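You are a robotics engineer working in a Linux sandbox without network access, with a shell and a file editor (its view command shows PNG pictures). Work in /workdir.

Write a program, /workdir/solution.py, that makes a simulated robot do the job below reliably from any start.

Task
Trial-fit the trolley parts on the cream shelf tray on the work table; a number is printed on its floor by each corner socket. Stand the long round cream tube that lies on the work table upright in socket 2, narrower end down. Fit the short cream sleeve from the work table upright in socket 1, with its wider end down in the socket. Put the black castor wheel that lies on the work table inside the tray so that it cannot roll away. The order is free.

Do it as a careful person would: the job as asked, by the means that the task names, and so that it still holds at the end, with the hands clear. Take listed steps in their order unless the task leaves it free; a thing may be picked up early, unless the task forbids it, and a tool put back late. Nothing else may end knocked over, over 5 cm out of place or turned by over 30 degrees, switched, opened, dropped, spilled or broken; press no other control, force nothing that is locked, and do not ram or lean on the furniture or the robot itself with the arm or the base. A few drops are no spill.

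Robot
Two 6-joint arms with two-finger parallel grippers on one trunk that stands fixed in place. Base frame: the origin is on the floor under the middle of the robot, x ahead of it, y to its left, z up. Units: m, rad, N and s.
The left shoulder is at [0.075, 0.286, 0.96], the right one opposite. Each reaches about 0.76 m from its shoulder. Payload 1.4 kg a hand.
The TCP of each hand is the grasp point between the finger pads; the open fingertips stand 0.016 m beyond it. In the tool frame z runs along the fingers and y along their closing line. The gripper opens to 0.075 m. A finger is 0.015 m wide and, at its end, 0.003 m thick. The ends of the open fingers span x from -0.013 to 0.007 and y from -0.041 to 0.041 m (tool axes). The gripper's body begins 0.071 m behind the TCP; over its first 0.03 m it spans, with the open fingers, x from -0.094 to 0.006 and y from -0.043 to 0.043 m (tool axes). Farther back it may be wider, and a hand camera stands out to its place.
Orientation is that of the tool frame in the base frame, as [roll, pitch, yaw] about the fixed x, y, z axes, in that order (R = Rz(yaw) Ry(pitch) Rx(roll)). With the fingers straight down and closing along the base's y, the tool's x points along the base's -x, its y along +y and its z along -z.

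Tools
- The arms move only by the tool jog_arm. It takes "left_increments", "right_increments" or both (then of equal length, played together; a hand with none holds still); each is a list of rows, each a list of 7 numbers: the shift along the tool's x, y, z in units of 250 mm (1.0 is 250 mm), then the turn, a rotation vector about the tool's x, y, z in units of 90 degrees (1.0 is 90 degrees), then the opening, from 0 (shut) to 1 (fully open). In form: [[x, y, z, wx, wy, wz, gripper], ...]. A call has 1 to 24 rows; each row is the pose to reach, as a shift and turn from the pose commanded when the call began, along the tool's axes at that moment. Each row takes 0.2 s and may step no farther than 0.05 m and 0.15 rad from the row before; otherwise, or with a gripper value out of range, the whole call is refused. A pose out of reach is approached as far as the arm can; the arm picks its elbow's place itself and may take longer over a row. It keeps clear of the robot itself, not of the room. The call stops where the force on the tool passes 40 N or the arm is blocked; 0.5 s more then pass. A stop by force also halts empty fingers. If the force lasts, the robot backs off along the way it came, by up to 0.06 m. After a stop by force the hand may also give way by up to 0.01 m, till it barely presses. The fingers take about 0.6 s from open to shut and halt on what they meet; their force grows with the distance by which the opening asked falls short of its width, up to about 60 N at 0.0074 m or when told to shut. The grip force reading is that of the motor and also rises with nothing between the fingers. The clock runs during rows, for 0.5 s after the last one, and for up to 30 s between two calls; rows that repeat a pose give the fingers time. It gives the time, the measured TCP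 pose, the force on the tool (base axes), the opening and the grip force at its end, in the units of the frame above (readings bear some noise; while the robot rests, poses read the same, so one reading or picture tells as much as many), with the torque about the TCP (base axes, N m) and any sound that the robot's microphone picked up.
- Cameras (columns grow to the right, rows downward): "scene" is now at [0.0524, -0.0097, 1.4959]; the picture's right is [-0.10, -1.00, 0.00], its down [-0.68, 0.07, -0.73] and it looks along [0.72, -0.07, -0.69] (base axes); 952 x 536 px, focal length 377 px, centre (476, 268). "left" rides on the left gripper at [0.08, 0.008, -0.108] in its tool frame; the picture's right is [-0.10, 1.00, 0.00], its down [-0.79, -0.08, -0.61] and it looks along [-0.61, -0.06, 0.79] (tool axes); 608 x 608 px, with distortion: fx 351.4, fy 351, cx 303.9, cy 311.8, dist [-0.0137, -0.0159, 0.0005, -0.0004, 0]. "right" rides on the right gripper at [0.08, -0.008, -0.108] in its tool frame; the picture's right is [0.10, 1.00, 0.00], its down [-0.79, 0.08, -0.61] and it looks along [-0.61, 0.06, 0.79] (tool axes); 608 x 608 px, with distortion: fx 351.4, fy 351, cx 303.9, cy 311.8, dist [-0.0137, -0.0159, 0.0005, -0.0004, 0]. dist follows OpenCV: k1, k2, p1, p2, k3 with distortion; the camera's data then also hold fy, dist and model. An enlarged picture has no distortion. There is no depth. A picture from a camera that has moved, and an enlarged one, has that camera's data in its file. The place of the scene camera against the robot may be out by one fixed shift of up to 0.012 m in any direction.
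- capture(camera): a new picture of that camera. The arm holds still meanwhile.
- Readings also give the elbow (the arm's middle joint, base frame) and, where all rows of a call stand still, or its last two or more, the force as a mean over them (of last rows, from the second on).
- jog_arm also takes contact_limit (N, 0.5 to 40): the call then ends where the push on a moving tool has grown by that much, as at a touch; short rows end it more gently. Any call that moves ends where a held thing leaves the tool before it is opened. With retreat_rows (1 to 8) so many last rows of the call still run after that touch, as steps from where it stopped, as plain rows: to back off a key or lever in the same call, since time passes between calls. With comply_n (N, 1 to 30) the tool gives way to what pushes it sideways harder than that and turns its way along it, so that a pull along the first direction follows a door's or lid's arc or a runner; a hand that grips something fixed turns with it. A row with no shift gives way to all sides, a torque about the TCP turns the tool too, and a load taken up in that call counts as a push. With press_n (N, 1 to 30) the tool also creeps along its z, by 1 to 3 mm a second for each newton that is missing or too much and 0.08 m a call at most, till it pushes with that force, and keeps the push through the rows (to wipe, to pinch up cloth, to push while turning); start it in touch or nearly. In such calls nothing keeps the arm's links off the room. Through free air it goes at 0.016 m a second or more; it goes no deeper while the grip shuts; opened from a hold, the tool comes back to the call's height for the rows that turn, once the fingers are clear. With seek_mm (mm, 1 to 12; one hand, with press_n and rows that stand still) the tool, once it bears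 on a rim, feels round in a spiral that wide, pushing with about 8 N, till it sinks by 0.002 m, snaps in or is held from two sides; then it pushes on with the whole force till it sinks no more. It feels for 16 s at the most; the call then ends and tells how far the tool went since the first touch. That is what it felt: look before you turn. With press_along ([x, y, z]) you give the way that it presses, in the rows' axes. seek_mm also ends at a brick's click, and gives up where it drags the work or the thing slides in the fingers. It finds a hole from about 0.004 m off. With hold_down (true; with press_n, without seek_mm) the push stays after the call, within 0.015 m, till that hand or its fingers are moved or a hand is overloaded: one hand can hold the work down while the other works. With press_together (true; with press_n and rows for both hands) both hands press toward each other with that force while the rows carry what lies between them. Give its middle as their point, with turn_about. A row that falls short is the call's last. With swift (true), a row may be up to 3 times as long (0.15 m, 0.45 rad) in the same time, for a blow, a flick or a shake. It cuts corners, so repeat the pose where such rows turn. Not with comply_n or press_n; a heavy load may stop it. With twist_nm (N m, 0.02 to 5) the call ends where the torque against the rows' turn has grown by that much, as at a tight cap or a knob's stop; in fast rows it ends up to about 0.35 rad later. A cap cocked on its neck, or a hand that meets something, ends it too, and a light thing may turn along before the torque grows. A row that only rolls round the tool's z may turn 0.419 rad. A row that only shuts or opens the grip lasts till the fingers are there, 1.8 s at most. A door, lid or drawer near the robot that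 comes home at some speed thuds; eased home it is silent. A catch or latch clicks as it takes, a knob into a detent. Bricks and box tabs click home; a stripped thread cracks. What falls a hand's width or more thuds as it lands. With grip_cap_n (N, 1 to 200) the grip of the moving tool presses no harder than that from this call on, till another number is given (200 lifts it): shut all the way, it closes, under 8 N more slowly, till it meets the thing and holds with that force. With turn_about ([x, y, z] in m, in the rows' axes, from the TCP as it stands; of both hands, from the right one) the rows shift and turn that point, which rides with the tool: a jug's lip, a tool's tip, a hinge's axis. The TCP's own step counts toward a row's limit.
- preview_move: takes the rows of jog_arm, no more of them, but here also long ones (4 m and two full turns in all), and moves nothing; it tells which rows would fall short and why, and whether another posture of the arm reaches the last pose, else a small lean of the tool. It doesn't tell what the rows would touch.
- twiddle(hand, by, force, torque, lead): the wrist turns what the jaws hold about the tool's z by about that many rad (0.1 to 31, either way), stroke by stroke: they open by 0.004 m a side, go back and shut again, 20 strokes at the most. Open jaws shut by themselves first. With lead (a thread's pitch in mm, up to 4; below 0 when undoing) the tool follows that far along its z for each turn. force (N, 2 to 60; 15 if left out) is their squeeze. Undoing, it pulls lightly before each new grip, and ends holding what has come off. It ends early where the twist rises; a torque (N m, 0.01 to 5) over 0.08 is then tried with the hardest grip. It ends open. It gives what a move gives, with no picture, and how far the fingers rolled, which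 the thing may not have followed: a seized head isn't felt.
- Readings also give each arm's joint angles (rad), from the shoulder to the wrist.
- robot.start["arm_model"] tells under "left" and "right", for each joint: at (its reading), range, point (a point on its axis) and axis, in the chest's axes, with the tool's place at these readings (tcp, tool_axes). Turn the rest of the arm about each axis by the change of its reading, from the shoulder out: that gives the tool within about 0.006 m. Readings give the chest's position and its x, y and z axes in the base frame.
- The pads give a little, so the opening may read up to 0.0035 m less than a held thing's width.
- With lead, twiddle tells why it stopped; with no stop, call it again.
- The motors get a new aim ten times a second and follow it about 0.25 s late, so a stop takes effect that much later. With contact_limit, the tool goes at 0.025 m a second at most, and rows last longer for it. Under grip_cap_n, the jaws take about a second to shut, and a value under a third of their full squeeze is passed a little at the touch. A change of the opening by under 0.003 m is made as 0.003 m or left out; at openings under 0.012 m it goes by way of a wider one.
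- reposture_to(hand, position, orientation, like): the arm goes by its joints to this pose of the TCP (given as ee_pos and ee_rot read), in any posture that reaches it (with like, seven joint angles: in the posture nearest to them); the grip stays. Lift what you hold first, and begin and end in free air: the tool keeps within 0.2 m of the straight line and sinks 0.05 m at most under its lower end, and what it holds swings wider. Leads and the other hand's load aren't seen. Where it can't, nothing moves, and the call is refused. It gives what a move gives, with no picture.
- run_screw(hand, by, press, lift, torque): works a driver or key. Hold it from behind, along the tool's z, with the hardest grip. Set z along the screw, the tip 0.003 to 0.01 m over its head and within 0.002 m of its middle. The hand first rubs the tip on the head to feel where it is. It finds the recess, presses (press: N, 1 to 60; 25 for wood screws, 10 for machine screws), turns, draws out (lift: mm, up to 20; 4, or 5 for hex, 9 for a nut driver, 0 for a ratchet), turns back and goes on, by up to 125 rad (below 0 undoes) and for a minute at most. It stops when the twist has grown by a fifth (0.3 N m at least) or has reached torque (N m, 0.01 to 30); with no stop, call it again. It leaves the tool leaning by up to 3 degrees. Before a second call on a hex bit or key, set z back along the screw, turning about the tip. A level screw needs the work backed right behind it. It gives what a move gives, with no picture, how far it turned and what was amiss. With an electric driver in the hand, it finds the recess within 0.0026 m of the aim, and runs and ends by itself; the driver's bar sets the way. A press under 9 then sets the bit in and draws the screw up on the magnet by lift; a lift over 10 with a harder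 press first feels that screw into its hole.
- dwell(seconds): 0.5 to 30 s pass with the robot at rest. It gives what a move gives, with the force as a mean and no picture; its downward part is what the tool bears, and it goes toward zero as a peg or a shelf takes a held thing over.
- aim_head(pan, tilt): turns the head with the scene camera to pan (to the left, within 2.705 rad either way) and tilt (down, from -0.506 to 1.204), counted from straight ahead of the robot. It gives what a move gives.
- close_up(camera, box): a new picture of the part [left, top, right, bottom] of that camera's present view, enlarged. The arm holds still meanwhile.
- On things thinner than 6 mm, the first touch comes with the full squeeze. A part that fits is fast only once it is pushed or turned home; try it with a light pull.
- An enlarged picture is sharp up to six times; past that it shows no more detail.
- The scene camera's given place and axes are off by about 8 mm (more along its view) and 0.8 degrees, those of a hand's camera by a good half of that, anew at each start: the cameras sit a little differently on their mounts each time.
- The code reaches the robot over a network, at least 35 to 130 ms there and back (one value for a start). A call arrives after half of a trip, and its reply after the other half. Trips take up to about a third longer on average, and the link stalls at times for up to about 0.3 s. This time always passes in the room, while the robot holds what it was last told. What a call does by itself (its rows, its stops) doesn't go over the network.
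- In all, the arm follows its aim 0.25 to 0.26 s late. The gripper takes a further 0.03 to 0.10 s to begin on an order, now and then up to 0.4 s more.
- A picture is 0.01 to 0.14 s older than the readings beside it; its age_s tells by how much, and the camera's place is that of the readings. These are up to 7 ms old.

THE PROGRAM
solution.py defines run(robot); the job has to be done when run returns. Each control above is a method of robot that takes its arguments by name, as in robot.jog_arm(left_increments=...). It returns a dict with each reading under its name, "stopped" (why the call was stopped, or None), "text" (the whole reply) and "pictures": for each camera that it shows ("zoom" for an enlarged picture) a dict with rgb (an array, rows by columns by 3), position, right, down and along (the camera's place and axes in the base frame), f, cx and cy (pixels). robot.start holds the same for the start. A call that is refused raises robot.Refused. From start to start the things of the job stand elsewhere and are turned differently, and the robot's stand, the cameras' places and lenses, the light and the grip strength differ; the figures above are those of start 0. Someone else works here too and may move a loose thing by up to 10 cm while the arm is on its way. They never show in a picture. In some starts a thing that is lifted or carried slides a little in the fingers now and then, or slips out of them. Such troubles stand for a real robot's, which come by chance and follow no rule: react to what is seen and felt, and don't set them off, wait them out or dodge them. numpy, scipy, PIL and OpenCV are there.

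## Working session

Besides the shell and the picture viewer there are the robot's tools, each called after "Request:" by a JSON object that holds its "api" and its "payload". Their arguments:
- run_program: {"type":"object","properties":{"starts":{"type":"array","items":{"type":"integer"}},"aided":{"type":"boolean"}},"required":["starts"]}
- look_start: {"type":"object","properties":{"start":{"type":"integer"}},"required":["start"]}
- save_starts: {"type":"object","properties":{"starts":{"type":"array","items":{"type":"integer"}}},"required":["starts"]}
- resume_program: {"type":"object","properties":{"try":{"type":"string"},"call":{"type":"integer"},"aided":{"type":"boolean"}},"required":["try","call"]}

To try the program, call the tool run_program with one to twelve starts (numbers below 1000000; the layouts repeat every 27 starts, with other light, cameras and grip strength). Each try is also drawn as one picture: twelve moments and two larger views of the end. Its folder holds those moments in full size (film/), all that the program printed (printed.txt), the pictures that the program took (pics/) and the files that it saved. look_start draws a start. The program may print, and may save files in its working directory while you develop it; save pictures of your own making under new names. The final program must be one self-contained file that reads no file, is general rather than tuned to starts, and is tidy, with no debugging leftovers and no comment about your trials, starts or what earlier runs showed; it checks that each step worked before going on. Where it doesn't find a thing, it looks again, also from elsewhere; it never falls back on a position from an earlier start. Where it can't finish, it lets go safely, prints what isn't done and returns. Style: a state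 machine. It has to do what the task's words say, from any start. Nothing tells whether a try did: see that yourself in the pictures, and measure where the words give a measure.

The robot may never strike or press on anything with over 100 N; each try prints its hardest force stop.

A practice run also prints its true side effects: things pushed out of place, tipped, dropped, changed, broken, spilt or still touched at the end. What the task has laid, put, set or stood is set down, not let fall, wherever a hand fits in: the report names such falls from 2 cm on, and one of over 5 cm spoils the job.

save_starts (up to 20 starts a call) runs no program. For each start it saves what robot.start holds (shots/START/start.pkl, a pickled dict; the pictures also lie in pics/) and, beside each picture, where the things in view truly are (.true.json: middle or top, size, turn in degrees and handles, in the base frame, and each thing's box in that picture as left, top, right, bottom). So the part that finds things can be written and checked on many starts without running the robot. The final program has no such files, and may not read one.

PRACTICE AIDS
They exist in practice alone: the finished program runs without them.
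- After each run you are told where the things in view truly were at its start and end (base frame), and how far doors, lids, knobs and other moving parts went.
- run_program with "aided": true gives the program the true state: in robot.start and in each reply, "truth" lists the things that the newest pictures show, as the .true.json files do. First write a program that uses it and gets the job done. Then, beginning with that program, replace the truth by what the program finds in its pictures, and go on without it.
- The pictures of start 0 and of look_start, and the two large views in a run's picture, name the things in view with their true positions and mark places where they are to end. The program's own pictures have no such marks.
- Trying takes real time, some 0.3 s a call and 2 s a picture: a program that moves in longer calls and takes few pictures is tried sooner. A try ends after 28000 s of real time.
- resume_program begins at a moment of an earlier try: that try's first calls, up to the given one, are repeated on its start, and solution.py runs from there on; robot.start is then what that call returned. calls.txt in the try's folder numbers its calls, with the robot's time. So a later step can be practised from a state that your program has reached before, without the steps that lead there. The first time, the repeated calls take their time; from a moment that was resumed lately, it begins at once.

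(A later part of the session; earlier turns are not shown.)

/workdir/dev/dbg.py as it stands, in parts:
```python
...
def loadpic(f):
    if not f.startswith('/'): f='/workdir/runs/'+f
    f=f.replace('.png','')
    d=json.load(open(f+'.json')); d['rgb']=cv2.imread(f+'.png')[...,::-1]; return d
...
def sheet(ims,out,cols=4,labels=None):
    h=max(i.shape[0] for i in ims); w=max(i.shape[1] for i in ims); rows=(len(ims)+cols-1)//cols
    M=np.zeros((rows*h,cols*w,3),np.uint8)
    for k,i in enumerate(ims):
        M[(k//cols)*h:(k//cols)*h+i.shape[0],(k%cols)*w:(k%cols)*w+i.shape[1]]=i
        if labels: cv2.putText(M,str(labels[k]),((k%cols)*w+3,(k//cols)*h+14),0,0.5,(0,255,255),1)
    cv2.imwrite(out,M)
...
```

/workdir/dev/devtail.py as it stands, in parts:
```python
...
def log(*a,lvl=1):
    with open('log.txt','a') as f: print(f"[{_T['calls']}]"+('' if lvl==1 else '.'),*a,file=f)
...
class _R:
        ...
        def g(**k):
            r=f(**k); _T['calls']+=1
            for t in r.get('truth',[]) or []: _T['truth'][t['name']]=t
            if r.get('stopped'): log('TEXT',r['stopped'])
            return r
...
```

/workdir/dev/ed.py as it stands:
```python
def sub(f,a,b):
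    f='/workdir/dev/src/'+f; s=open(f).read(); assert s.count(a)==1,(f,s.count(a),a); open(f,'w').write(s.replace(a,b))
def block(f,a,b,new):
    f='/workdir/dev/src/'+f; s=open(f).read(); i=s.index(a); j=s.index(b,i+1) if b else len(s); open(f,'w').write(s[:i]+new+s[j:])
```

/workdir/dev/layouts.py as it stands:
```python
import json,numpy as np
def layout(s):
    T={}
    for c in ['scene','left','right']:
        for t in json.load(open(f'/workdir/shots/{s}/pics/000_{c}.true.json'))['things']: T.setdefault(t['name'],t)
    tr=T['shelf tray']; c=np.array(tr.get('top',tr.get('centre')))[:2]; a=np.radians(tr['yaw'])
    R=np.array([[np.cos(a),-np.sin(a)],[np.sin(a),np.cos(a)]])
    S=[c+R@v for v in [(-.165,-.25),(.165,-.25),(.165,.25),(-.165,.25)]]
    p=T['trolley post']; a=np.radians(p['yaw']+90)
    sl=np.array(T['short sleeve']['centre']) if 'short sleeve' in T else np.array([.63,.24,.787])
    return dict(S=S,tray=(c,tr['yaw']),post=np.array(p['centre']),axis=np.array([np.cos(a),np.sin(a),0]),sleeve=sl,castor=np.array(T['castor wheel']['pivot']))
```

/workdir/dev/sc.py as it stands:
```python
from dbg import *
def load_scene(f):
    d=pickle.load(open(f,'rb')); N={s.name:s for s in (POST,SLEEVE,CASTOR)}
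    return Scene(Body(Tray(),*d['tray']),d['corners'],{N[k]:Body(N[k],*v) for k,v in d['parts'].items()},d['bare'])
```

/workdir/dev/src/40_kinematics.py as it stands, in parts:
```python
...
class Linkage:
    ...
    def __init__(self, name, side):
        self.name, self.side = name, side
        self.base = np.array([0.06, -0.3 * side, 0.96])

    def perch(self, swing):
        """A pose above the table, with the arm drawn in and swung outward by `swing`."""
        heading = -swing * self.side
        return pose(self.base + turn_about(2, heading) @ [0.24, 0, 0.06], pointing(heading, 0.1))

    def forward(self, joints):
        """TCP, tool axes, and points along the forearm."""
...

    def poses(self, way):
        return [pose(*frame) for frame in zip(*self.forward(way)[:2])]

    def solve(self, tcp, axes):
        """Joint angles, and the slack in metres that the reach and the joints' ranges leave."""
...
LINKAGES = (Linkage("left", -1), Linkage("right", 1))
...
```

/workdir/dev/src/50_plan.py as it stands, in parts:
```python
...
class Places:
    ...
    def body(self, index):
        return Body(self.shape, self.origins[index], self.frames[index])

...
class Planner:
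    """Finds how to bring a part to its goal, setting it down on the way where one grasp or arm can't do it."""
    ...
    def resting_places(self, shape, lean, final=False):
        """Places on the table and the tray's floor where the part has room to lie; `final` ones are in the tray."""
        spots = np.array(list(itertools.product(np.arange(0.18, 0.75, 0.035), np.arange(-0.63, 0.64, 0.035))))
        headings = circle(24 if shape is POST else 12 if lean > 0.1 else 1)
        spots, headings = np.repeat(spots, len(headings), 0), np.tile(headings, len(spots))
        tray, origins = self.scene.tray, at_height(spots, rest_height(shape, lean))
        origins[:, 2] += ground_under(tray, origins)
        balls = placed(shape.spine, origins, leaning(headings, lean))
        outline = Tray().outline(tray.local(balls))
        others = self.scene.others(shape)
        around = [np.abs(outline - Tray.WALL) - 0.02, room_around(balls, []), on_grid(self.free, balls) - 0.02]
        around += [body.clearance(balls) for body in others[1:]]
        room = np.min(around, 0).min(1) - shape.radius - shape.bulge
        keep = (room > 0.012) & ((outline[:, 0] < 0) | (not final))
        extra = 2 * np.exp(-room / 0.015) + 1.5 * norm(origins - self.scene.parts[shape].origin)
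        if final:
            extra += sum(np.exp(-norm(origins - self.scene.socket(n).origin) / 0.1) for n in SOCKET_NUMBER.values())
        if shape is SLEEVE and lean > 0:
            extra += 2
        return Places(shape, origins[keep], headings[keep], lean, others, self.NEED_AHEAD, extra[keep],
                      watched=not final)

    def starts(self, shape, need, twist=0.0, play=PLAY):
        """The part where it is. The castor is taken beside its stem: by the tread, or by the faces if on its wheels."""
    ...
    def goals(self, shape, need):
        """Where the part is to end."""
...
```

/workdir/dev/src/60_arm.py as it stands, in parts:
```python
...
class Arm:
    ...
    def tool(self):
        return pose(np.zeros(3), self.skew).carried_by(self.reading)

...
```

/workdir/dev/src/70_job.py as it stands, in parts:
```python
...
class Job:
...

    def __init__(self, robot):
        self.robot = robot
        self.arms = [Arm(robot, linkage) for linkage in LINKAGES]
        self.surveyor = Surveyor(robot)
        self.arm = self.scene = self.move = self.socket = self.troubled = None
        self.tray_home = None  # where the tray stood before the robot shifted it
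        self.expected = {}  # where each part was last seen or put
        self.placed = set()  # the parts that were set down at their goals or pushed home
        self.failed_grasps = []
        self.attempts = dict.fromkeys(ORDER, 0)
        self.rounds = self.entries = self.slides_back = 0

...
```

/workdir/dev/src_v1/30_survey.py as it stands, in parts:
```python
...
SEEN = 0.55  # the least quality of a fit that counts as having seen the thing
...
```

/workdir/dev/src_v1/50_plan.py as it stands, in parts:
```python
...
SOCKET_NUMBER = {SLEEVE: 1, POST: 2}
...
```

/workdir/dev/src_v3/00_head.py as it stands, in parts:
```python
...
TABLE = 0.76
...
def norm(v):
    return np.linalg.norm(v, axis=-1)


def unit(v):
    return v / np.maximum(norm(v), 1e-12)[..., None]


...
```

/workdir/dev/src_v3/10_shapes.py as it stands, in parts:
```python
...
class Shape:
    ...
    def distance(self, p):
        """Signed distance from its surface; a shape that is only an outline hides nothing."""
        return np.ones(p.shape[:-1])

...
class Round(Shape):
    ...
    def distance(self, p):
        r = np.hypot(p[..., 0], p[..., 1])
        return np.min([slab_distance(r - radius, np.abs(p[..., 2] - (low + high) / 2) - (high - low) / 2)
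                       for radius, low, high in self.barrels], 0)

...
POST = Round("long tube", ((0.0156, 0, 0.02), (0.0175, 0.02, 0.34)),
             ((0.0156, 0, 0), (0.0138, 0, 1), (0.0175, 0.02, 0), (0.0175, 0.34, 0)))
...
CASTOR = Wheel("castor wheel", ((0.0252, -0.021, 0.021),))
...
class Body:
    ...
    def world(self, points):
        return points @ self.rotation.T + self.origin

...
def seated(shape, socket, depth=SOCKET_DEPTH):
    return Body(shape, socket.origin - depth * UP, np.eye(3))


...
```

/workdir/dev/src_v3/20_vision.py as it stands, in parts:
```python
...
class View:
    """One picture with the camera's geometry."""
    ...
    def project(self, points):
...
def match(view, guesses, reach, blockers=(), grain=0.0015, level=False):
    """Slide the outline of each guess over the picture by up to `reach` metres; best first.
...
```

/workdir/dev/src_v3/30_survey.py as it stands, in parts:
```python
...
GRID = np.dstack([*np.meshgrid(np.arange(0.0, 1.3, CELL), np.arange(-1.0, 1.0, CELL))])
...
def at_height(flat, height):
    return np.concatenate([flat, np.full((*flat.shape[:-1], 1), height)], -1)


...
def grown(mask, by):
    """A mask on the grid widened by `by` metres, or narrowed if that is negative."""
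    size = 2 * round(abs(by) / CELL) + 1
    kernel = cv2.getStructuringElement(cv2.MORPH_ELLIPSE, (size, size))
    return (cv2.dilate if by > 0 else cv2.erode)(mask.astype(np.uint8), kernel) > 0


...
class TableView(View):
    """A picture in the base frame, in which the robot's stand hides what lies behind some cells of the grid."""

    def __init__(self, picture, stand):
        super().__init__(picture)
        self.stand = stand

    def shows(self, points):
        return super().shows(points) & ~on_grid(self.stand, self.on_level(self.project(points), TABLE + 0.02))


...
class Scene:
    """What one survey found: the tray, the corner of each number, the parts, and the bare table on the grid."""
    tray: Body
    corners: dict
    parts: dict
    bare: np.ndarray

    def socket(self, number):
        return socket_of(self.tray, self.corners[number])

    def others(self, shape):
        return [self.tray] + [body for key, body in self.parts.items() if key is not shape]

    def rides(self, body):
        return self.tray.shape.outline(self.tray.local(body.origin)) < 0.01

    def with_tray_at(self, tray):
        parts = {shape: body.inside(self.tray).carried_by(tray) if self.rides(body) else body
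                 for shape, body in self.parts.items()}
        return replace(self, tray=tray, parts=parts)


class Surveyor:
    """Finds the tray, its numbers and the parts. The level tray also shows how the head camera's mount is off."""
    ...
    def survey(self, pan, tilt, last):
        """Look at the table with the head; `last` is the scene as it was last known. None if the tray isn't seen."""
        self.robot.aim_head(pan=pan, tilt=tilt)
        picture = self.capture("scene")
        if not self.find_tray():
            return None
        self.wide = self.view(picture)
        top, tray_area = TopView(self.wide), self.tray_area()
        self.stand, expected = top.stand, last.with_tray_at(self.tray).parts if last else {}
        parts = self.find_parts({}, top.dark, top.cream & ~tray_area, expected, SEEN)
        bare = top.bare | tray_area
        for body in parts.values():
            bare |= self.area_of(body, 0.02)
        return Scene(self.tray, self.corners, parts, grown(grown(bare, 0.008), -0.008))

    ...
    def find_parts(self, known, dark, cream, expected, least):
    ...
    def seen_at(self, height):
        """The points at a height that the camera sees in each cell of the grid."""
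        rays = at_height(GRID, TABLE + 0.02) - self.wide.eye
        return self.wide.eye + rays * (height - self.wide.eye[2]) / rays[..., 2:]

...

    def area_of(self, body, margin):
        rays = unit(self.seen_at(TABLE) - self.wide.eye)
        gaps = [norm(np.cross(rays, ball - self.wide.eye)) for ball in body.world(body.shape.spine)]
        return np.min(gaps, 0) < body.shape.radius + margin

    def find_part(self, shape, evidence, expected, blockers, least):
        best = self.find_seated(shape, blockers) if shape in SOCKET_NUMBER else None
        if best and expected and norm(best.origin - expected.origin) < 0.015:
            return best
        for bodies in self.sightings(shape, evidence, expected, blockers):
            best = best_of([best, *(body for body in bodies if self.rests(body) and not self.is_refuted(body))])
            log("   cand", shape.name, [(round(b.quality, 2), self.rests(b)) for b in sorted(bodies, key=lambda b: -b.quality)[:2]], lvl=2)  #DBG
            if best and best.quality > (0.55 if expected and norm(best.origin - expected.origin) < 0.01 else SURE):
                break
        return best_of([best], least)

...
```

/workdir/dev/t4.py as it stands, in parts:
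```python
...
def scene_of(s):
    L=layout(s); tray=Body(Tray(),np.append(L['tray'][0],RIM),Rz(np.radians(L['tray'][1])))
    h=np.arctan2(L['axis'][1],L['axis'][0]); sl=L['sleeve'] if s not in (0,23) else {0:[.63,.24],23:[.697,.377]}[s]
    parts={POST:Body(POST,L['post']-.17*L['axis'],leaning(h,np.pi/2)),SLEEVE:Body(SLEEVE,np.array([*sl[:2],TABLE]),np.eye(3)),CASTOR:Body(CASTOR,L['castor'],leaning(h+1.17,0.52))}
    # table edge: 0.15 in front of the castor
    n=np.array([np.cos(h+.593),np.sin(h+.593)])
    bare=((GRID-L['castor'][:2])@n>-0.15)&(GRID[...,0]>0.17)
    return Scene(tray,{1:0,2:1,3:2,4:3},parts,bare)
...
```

View /workdir/runs/049_start3008/film.png

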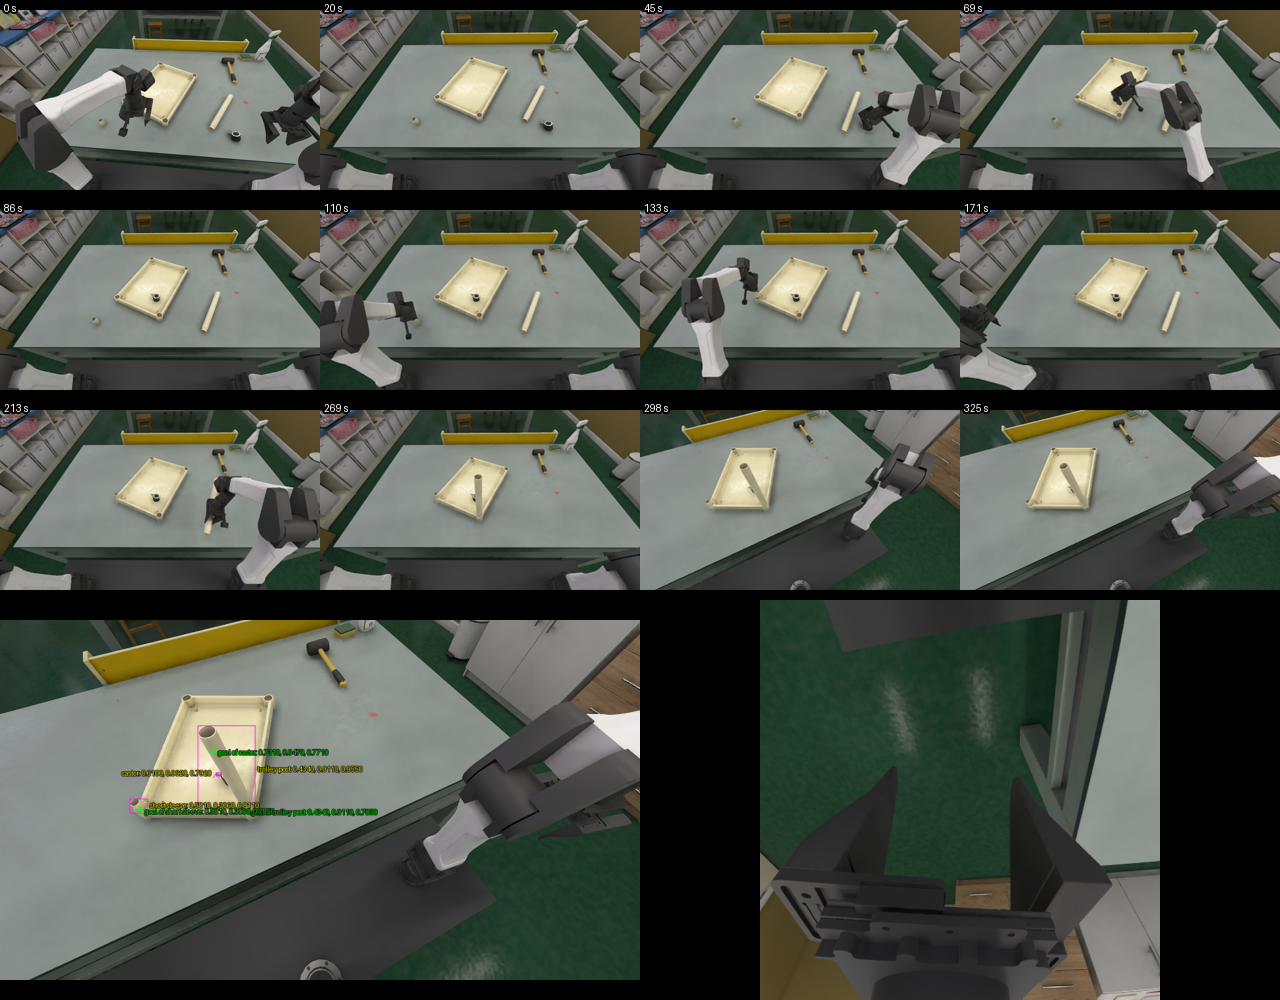

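```bash
cd /workdir; cat > dev/t36.py <<'E'
import glob,re,collections
import numpy as np
R=collections.defaultdict(list)
for f in sorted(glob.glob('runs/0[2-9]*/log.txt')):
    for l in open(f):
        m=re.match(r'\[(\d+)\]\s+(castor wheel|short sleeve|trolley post) \[(.*?)\] q ([\d.]+) .*err \[(.*?)\]',l)
        if m:
            e=np.linalg.norm(eval(m[5])); R[m[2]].append((float(m[4]),e,f.split('/')[1],m[1],m[3]))
for k,v in R.items():
    good=np.array([q for q,e,*_ in v if e<40]); print(k,len(good),np.percentile(good,[0,1,5,25,50]).round(2))
    for r in v:
        if r[1]>=40 and r[0]<0.62: print('   ',r[0],round(r[1]),*r[2:])
E
python dev/t36.py | cut -c1-120 | head -70
```

```text
castor wheel 694 [0.54 0.58 0.65 0.7  0.72]
    0.55 356 039_start1012 94 160.7, -714.9, 793.0
    0.54 359 039_start1012 158 160.4, -718.3, 793.2
    0.54 344 039_start1012 804 159.7, -720.3, 792.9
    0.54 343 039_start1012 866 160.4, -719.4, 793.0
    0.52 828 049_start3008 200 241.0, -722.8, 785.5
    0.53 889 049_start3008 241 228.7, -784.2, 795.9
short sleeve 704 [0.54 0.58 0.61 0.65 0.69]
    0.56 948 025_start27 132 27.0, 970.6, 776.4
    0.54 771 025_start63 94 275.3, 957.7, 773.3
    0.53 1432 025_start80 73 82.2, -1024.2, 772.1
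trolley post 701 [0.53 0.57 0.73 0.8  0.81]
    0.59 118 025_start27 132 695.4, -263.8, 801.1
    0.56 930 025_start51 113 677.4, -943.1, 774.1
    0.55 1252 025_start80 73 452.0, 980.6, 786.8
```

View /workdir/runs/049_start3008/pics/222_scene.png

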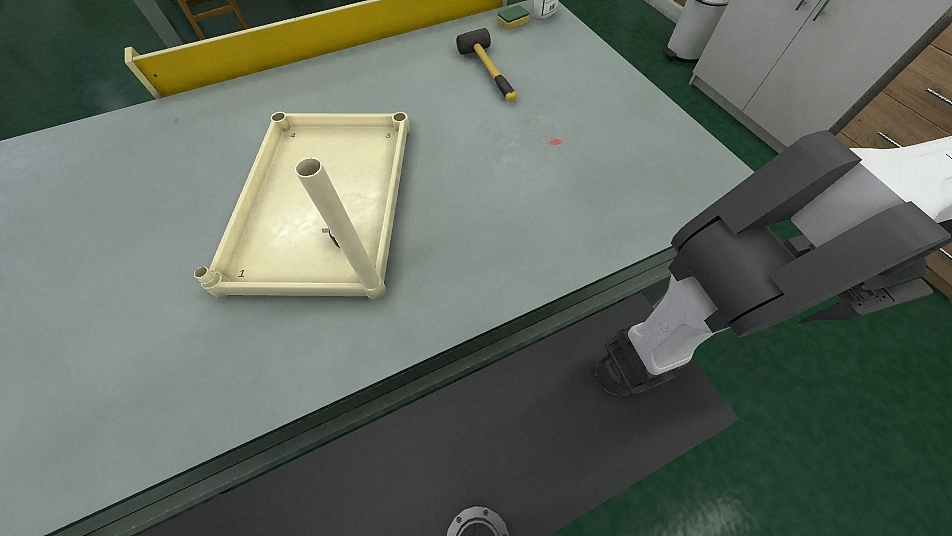

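```bash
cd /workdir/dev; cat t4.py; grep -n "Scene(\|Surveyor(" *.py src/*.py | grep -v final_ | cut -c1-150
```

```text
from dbg import *
from layouts import layout
def scene_of(s):
    L=layout(s); tray=Body(Tray(),np.append(L['tray'][0],RIM),Rz(np.radians(L['tray'][1])))
    h=np.arctan2(L['axis'][1],L['axis'][0]); sl=L['sleeve'] if s not in (0,23) else {0:[.63,.24],23:[.697,.377]}[s]
    parts={POST:Body(POST,L['post']-.17*L['axis'],leaning(h,np.pi/2)),SLEEVE:Body(SLEEVE,np.array([*sl[:2],TABLE]),np.eye(3)),CASTOR:Body(CASTOR,L['castor'],leaning(h+1.17,0.52))}
    # table edge: 0.15 in front of the castor
    n=np.array([np.cos(h+.593),np.sin(h+.593)])
    bare=((GRID-L['castor'][:2])@n>-0.15)&(GRID[...,0]>0.17)
    return Scene(tray,{1:0,2:1,3:2,4:3},parts,bare)
if __name__=='__main__':
  for s in map(int,sys.argv[1:]):
    sc=scene_of(s); home=sc.tray; out=[]; t0=time.time()
    for shape in (CASTOR,SLEEVE,POST):
        P=Planner(sc)
        if shape is not CASTOR and not P.in_reach(shape):
            m=P.slide_into_reach([SLEEVE,POST][shape is POST:])
            if m is None: out.append('NOSHIFT'); continue
            out.append(f'TRAY{(m.target.origin-m.part.origin)[:2].round(2)}{np.degrees(m.part.turn_to(m.target)[2]):.0f}{"LR"[m.arm]}{m.hold_at_part.carried_by(m.part).origin[:2].round(2)}')
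            sc=sc.with_tray_at(m.target)
        for n in range(4):
            m=Planner(sc).next_move(shape)
            if m is None: out.append(shape.name[:2]+' NONE'); break
            G=GRASPS[shape][m.grasp]; a=m.hold_at_part.carried_by(m.part); b=m.hold_at_target.carried_by(m.target); L=LINKAGES[m.arm]
            ob=sc.others(shape); r1=route(L,L.perch(1.8),a.moved(-APPROACH*a.axis),.07,ob+[m.part]); r2=route(L,a.moved(LIFT*UP),b.moved(.05*UP if m.fits else LIFT*UP),.035,ob,m.part.inside(a)); r3=route(L,b.moved(-APPROACH*b.axis),L.perch(1.8),.06,ob+[m.target])
            out.append(f'{shape.name[:2]}:{"LR"[m.arm]}{G[0]*1000:.0f}/{np.degrees(G[2]):.0f}'+('' if m.fits else f'>{m.target.origin[:2].round(2)}{np.degrees(m.target.heading):.0f}{"T" if m.target.origin[2]-rest_height(shape,m.target.lean)>.765 else ""}')+'('+','.join(str(len(r)) if r else 'XXX' for r in (r1,r2,r3))+')')
            sc.parts[shape]=m.target
            if m.fits or (shape is CASTOR and sc.rides(m.target)): break
    if norm(home.origin-sc.tray.origin)>.03:
        m=Planner(sc).slide_to(home); out.append('BACK'+(f'{"LR"[m.arm]}{m.hold_at_part.carried_by(m.part).origin[:2].round(2)}' if m else 'XXX'))
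    print(s,' '.join(out).replace('0.','.'),f'{time.time()-t0:.0f}s',flush=True)
sc.py:4:    return Scene(Body(Tray(),*d['tray']),d['corners'],{N[k]:Body(N[k],*v) for k,v in d['parts'].items()},d['bare'])
sv.py:8:    S=Surveyor(None)
t11.py:5:    S=Surveyor(Replay(run,1)); S.capture('scene')
t23.py:16:        S=Surveyor(None); S.wide=v; S.tray=tray; area=S.tray_area()
t4.py:10:    return Scene(tray,{1:0,2:1,3:2,4:3},parts,bare)
t7.py:12:    S=Surveyor(Replay(sys.argv[1],first)); S.capture('scene')
src/30_survey.py:167:        return Scene(self.tray, self.corners, parts, grown(grown(bare, 0.008), -0.008))
src/70_job.py:36:        self.surveyor = Surveyor(robot)
```

```bash
cd /workdir/dev; python - <<'E'
from ed import *
sub('40_kinematics.py','''    def poses(self, way):
''','''    def skeleton(self, tool):
        """Points along the whole arm."""
        tcp, _, forearm = self.forward(self.solve(tool.origin, tool.rotation)[0])
        return np.linspace([self.base, forearm[0], forearm[-1]], [forearm[0], forearm[-1], tcp], 8).reshape(-1, 3)

    def poses(self, way):
''')
sub('30_survey.py','''    def __init__(self, robot):
        self.robot = robot
        self.camera''','''    def __init__(self, robot, arms):
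        self.robot, self.arms = robot, arms
        self.camera''')
sub('30_survey.py','''        self.stand, expected = top.stand, last.with_tray_at(self.tray).parts if last else {}
        parts = self.find_parts({}, top.dark, top.cream & ~tray_area, expected, SEEN)
''','''        limbs = self.behind(np.vstack([arm.linkage.skeleton(arm.reading) for arm in self.arms]), 0.06)
        self.stand, expected = top.stand | limbs, last.with_tray_at(self.tray).parts if last else {}
        parts = self.find_parts({}, top.dark & ~limbs, top.cream & ~tray_area & ~limbs, expected, SEEN)
''')
sub('30_survey.py','''grown(grown(bare, 0.008), -0.008))''','''grown(grown(bare, 0.008), -0.008), self.wide.eye)''')
sub('30_survey.py','''    """What one survey found: the tray, the corner of each number, the parts, and the bare table on the grid."""''','''    """What one survey from `eye` found: the tray, the corner of each number, the parts, and the bare table."""''')
sub('30_survey.py','''    bare: np.ndarray
''','''    bare: np.ndarray
    eye: np.ndarray
''')
block('30_survey.py','    def area_of(self','    def find_part(self','''    def behind(self, balls, radius):
        """The cells of the grid that balls hide."""
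        rays = unit(self.seen_at(TABLE) - self.wide.eye)
        return np.min([norm(np.cross(rays, ball - self.wide.eye)) for ball in balls], 0) < radius

    def area_of(self, body, margin):
        return self.behind(body.world(body.shape.spine), body.shape.radius + margin)

''')
sub('30_survey.py','''in which the robot's stand hides what lies behind some cells of the grid''','''in which the robot itself hides what lies behind some cells of the grid''')
sub('70_job.py','Surveyor(robot)','Surveyor(robot, self.arms)')
sub('50_plan.py','''for n in SOCKET_NUMBER.values())
''','''for n in SOCKET_NUMBER.values())
            standing = seated(POST, self.scene.socket(SOCKET_NUMBER[POST]))
            extra += 1.5 * (standing.distance(np.linspace(origins, self.scene.eye, 30)).min(0) < 0.03)  # out of sight
''')
E
sed -i 's/parts,bare)/parts,bare,np.array([0.065,0,1.48]))/' t4.py; sed -i "s/d\['bare'\])/d['bare'],np.array([0.065,0,1.48]))/" sc.py
./build.sh; cat dbg.py | head -30; python - <<'E'
import json
for n in (200,211,222): print(json.load(open(f'/workdir/runs/049_start3008/pics/{n}_scene.json'))['position'])
E
(python t4.py $(seq 0 13) > /tmp/o6a &  python t4.py $(seq 14 26) > /tmp/o6b; wait); cat /tmp/o6a /tmp/o6b > /tmp/o6; diff <(sed 's/ [0-9]*s$//' /tmp/o5 | sort -n) <(sed 's/ [0-9]*s$//' /tmp/o6 | sort -n)
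```

```text
2092 ../solution.py
import json,glob,cv2,numpy as np,pickle,sys,time
exec(''.join(l for f in sorted(glob.glob('/workdir/dev/src/*.py')) for l in open(f) if '#DBG' not in l))
def loadpic(f):
    if not f.startswith('/'): f='/workdir/runs/'+f
    f=f.replace('.png','')
    d=json.load(open(f+'.json')); d['rgb']=cv2.imread(f+'.png')[...,::-1]; return d
def V(f): return View(loadpic(f))
def draw(view,bodies,blockers=(),scale=2,pad=15,size=None):
    allp=[visible_edges(view,b,blockers) for b in bodies if b is not None]
    P=np.vstack([a[1] for a in allp]+[np.zeros((0,2))])
    if len(P)==0: P=np.array([[0,0],view.size])
    lo=np.maximum(P.min(0)-pad,0).astype(int); hi=np.minimum(P.max(0)+pad,view.size).astype(int)
    if size: scale=size/max(hi-lo)
    im=cv2.resize(view.rgb[lo[1]:hi[1],lo[0]:hi[0],::-1].astype(np.uint8),None,fx=scale,fy=scale,interpolation=cv2.INTER_CUBIC)
    for a in allp:
        for p,n,s in zip(a[1],a[2],a[3]):
            q=(p-lo+0.5)*scale-0.5
            cv2.circle(im,tuple(int(v) for v in np.round(q*8)),8,(0,0,255) if s==0 else (255,0,0),-1,cv2.LINE_AA,3)
    return im
def sheet(ims,out,cols=4,labels=None):
    h=max(i.shape[0] for i in ims); w=max(i.shape[1] for i in ims); rows=(len(ims)+cols-1)//cols
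    M=np.zeros((rows*h,cols*w,3),np.uint8)
    for k,i in enumerate(ims):
        M[(k//cols)*h:(k//cols)*h+i.shape[0],(k%cols)*w:(k%cols)*w+i.shape[1]]=i
        if labels: cv2.putText(M,str(labels[k]),((k%cols)*w+3,(k//cols)*h+14),0,0.5,(0,255,255),1)
    cv2.imwrite(out,M)
def Rz(a): return turn_by([0,0,a])
def rnd(d): return {k:round(v,2) for k,v in d.items()}
np.set_printoptions(precision=4,suppress=True,linewidth=160)
[0.042, -0.0001, 1.4806]
[0.024, 0.0337, 1.4699]
[0.024, -0.0338, 1.4699]
```

```bash
cd /workdir/dev; sed -i 's/0.065,0,1.48/0.042,0,1.48/' t4.py sc.py; wc -l /tmp/o5 /tmp/o6; cat /tmp/o6 | cut -c1-210
```

```text
  27 /tmp/o5
  27 /tmp/o6
  54 total
0 ca:R0/30>[ .56 -.1 ]0T(56,24,61) sh:L47/45(57,26,60) lo:R150/120>[ .46 -.31]-90(66,33,59) lo:R64/66(58,75,80) 4s
1 ca:R0/30>[.5 . ]0T(50,32,64) sh:L47/35(60,23,60) lo:R150/105>[ .39 -.21]-75(63,25,56) lo:R64/66(54,56,71) 7s
2 ca:R0/30>[ .6 -.1]0T(46,54,65) sh:L47/45(59,62,73) TRAY[-.07  .  ]0L[.51 .08] lo:R64/70(51,41,69) BACKL[.44 .08] 7s
3 ca:R0/30>[ .56 -.07]0T(45,46,63) sh:L47/35(62,36,54) lo:R150/105>[ .36 -.31]-90(48,25,49) lo:R64/66(45,60,77) 11s
4 ca:R0/45>[.6 . ]0T(50,47,66) sh:L47/35(57,30,55) lo:R150/105>[ .39 -.24]-90(60,30,55) lo:R64/66(51,45,71) 8s
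5 ca:R0/30>[.5  .07]0T(50,37,70) sh:L47/35(49,19,51) lo:R150/120>[ .46 -.24]-90(63,23,63) lo:R64/66(58,63,75) 5s
6 ca:R0/45>[.6 . ]0T(50,40,72) sh:L47/45(55,34,58) lo:R150/120>[ .5  -.24]-90(69,29,67) lo:R64/66(63,58,71) 5s
7 ca:R0/15>[ .43 -.03]0T(47,46,62) TRAY[-.1  . ]0L[.45 .18] sh:L47/35>[.5  .07]0T(54,23,58) sh:R47/54(71,27,62) lo:R150/120>[.25 .11]0T(48,60,85) lo:L64/70(64,35,67) BACKL[.35 .18] 11s
8 ca:R0/45>[ .6  -.03]0T(47,71,74) sh:R47/45(76,45,59) TRAY[-.08  .  ]0L[.51 .11] lo:R64/70(51,41,69) BACKL[.43 .11] 7s
9 ca:R0/30>[ .6 -.1]0T(46,54,65) TRAY[. .]17L[.54 .3 ] sh:L47/54(72,53,57) lo:R64/70(51,47,80) 8s
10 ca:R0/15>[ .5  -.17]0T(47,40,55) TRAY[-.06  .  ]0R[ .41 -.01] sh:L47/45(69,56,63) lo:R64/70(49,70,82) BACKR[ .35 -.01] 6s
11 ca:R0/45>[.56 .04]0T(48,47,68) sh:L47/35(47,28,48) lo:R150/120>[ .39 -.28]-90(56,24,60) lo:R64/66(48,59,80) 8s
12 ca:R0/30>[.53 .04]0T(51,54,70) sh:L47/35(67,61,61) lo:R64/70(56,43,70) 6s
13 ca:R0/15>[ .43 -.03]0T(50,43,62) TRAY[-.1  -.03]0R[ .46 -.14] sh:L47/35>[.46 .07]0T(49,21,58) sh:R47/54(80,37,62) lo:R150/120>[.25 .04]15T(61,43,74) lo:L64/70(68,35,67) BACKR[ .36 -.17] 10s
14 ca:R0/15>[ .39 -.1 ]0(60,30,56) ca:L0/30>[.6  .14]0T(72,24,62) sh:L47/45(50,19,52) lo:R150/120>[ .46 -.17]-75(66,18,68) lo:R64/66(65,62,73) 8s
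15 ca:R0/30>[.5  .07]0T(51,34,70) sh:L47/35(52,13,47) lo:R150/120>[ .46 -.17]-75(66,18,68) lo:R64/66(65,62,76) 6s
16 ca:R0/30>[.39 .14]0T(55,40,72) TRAY[-.07 -.06]0L[.41 .03] sh:L47/35>[.5  .18]0T(45,18,54) sh:R47/54(73,17,66) lo:L150/120>[.29 .25]-30T(81,57,58) lo:L64/70(58,37,71) BACKL[ .34 -.03] 11s
17 ca:R0/15>[ .5  -.21]0T(46,37,53) TRAY[-.05  .03]0L[.41 .03] sh:L47/54(64,53,66) lo:R150/120>[ .29 -.45]-90(41,21,46) lo:R64/70(38,69,86) BACKL[.36 .06] 7s
18 ca:R0/15>[.39 .  ]0T(49,42,62) TRAY[-.06  .06]0L[.46 .21] sh:L47/35>[.5  .14]0T(62,20,57) sh:R47/54(71,21,64) lo:R150/105>[ .29 -.17]-60(49,18,58) lo:L80/132>[.29 .42]90(77,74,61) lo:L64/70(36,54,68) BACKL[.
19 ca:R0/15>[.39 .  ]0T(50,43,62) TRAY[-.07  .  ]0R[ .43 -.13] sh:L47/35>[.5  .11]0T(50,19,57) sh:R47/54(71,26,63) lo:R150/120>[.25 .14]-15T(61,62,91) lo:L64/70(62,39,66) BACKR[ .36 -.13] 10s
20 ca:R0/30>[.53 .  ]0T(50,33,66) sh:L47/35(48,17,60) lo:R150/120>[ .46 -.24]-90(63,23,63) lo:R64/66(58,60,70) 5s
21 ca:R0/15>[ .53 -.21]0T(47,41,57) TRAY[-.05  .  ]0R[ .41 -.07] sh:L47/45(58,65,63) lo:R64/70(49,66,82) BACKR[ .36 -.07] 6s
22 ca:R0/30>[ .53 -.03]0T(50,29,62) sh:L47/35(50,28,55) lo:R150/120>[ .46 -.24]-90(63,23,63) lo:R64/66(58,59,71) 5s
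23 ca:R0/30>[.53 .  ]0T(56,27,66) sh:L47/45(58,56,67) lo:R150/120>[ .5  -.24]-90(69,29,67) lo:R64/66(63,64,70) 4s
24 ca:R0/45>[.43 .21]0T(66,32,78) TRAY[-.04 -.06]26L[.35 .13] sh:L47/35>[.29 .63]0(35,35,35) sh:L47/54(44,67,59) lo:L80/132>[.32 .21]45T(86,52,74) lo:L64/70(52,52,56) BACKL[.34 .08] 9s
25 ca:R0/30>[.53 .04]0T(50,39,70) sh:L47/45(52,37,61) lo:R150/120>[ .46 -.24]-90(63,23,63) lo:R64/66(58,62,73) 5s
26 ca:R0/15>[.36 .07]0T(51,40,69) TRAY[-.06 -.03]9R[ .38 -.05] sh:L47/35>[.46 .11]0T(68,51,58) sh:R47/54(73,29,64) lo:R150/120>[.25 .14]-15T(64,52,91) lo:L64/70(62,39,65) BACKR[ .35 -.1 ] 11s
```

```bash
cd /workdir/dev; cat > t37.py <<'E'
from t4 import *
for s in range(27):
    sc=scene_of(s); P=Planner(sc); g=P.goals(CASTOR,P.NEED); st=P.starts(CASTOR,P.NEED)
    c=(g.cost+st.cost).min((1,2)); post=seated(POST,sc.socket(2))
    d=post.distance(np.linspace(g.origins,sc.eye,30)).min(0); i=c.argmin()
    if d[i]<0.035:
        j=np.where(d>0.03,c,np.inf).argmin(); print(s,g.origins[i],round(c[i],2),round(d[i],3),'| free',g.origins[j],round(c[j],2),round(d[j],3))
E
python t37.py; grep -n "standing" src/50_plan.py
```

```text
11 [0.565 0.035 0.792] 5.17 0.001 | free [0.565 0.035 0.792] 5.17 0.001
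142:            standing = seated(POST, self.scene.socket(SOCKET_NUMBER[POST]))
143:            extra += 1.5 * (standing.distance(np.linspace(origins, self.scene.eye, 30)).min(0) < 0.03)  # out of sight
```

```bash
cd /workdir/dev; python - <<'E'
from ed import *
sub('30_survey.py','''grown(grown(bare, 0.008), -0.008), self.wide.eye)''','''grown(grown(bare, 0.008), -0.008))''')
sub('30_survey.py','''    """What one survey from `eye` found: the tray, the corner of each number, the parts, and the bare table."""''','''    """What one survey found: the tray, the corner of each number, the parts, and the bare table on the grid."""''')
sub('30_survey.py','''    eye: np.ndarray
''','')
sub('50_plan.py','''            standing = seated(POST, self.scene.socket(SOCKET_NUMBER[POST]))
            extra += 1.5 * (standing.distance(np.linspace(origins, self.scene.eye, 30)).min(0) < 0.03)  # out of sight
''','')
E
sed -i 's/,np.array(\[0.042,0,1.48\]))/)/' t4.py sc.py; ./build.sh
cat > t38.py <<'E'
from dbg import *
class A:
    def __init__(s,L): s.linkage=L; s.reading=L.perch(1.8)
ims=[]
for n in (200,211,222):
    pic=loadpic(f'049_start3008/pics/{n}_scene'); S=Surveyor(None,[A(L) for L in LINKAGES]); S.wide=View(pic)
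    m=S.behind(np.vstack([a.linkage.skeleton(a.reading) for a in S.arms]),0.06)
    im=np.ascontiguousarray(pic['rgb'][...,::-1]); P=at_height(GRID,TABLE+.02)[m]; P=P[S.wide.shows(P)]
    for u,v in S.wide.project(P).astype(int): im[v,u]=(0,0,255)
    ims.append(im)
sheet(ims,'/tmp/m.png',2)
E
python t38.py
```

```text
2089 ../solution.py
```

View /tmp/m.png

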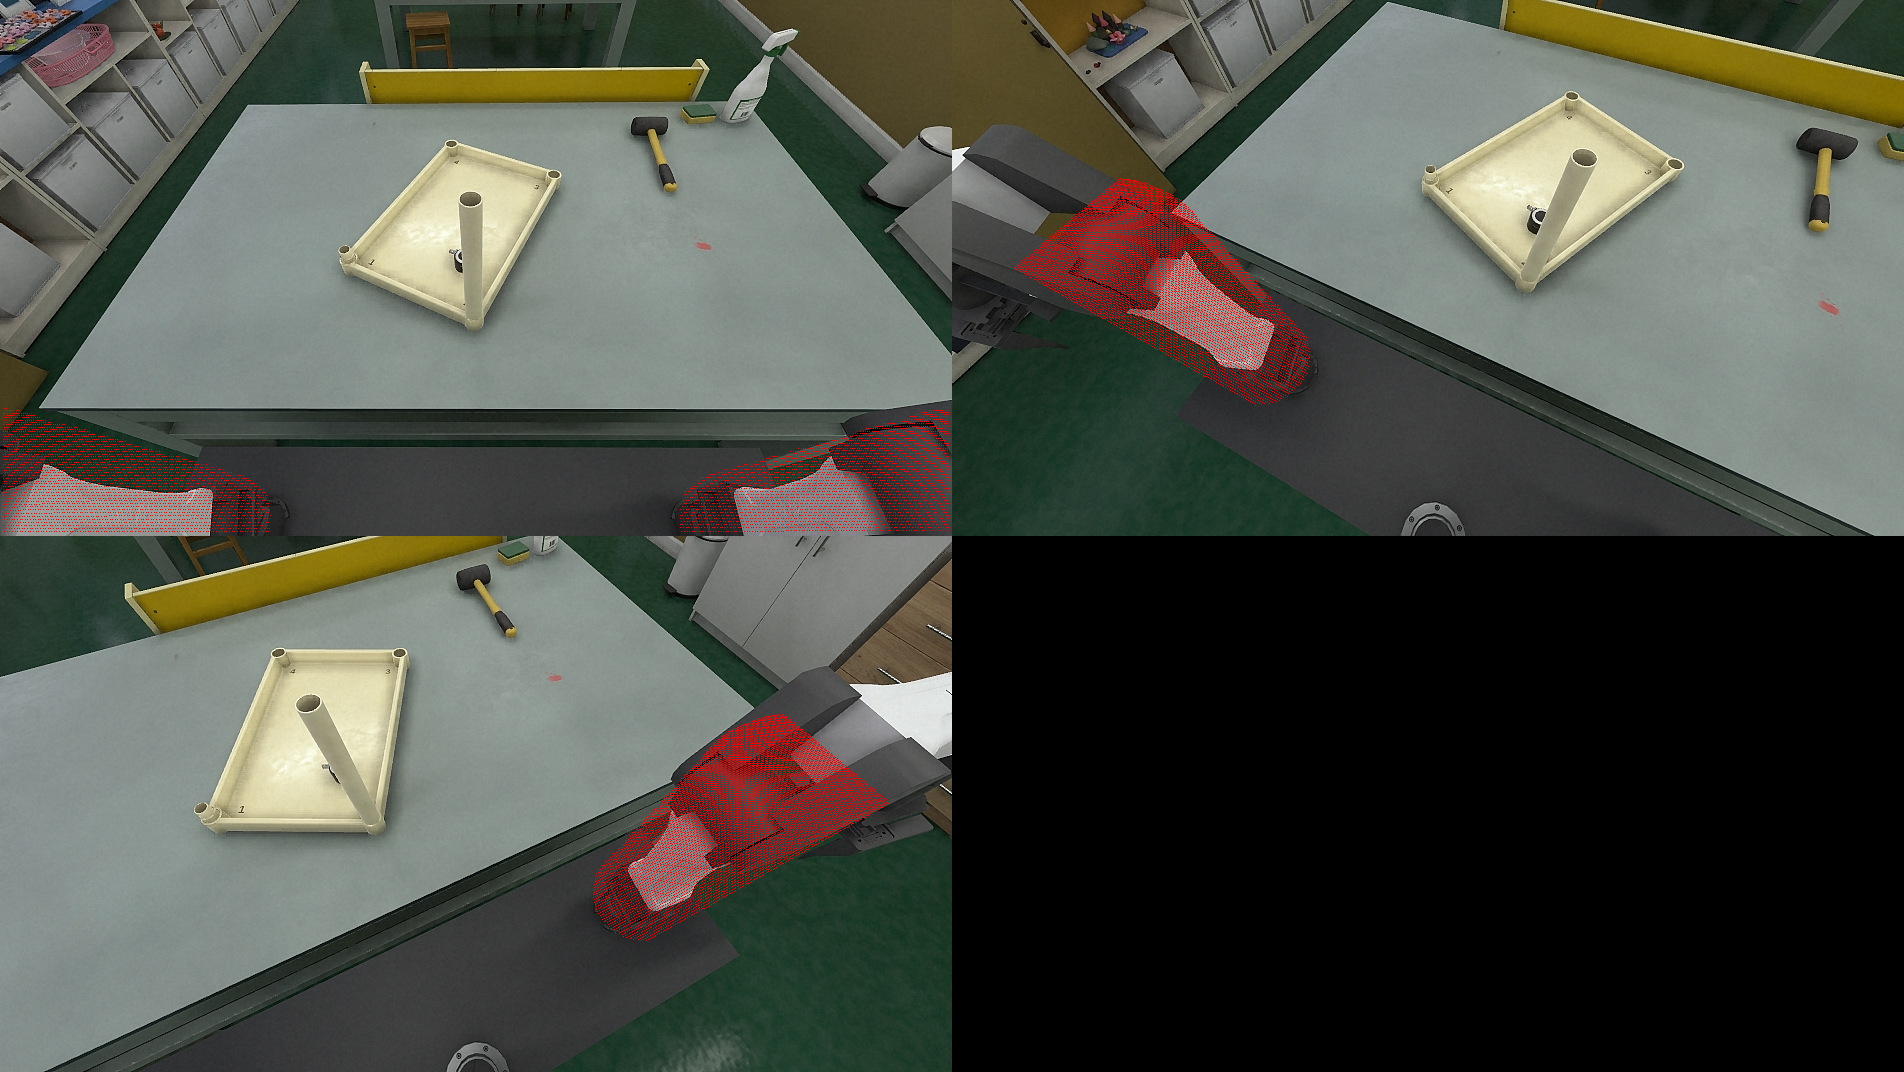

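```bash
cd /workdir/dev; sed -i 's/for arm in self.arms\]), 0.06)/for arm in self.arms]), 0.07)/' src/30_survey.py; ./build.sh; grep -n "limbs" src/30_survey.py
```

```text
2089 ../solution.py
162:        limbs = self.behind(np.vstack([arm.linkage.skeleton(arm.reading) for arm in self.arms]), 0.07)
163:        self.stand, expected = top.stand | limbs, last.with_tray_at(self.tray).parts if last else {}
164:        parts = self.find_parts({}, top.dark & ~limbs, top.cream & ~tray_area & ~limbs, expected, SEEN)
```

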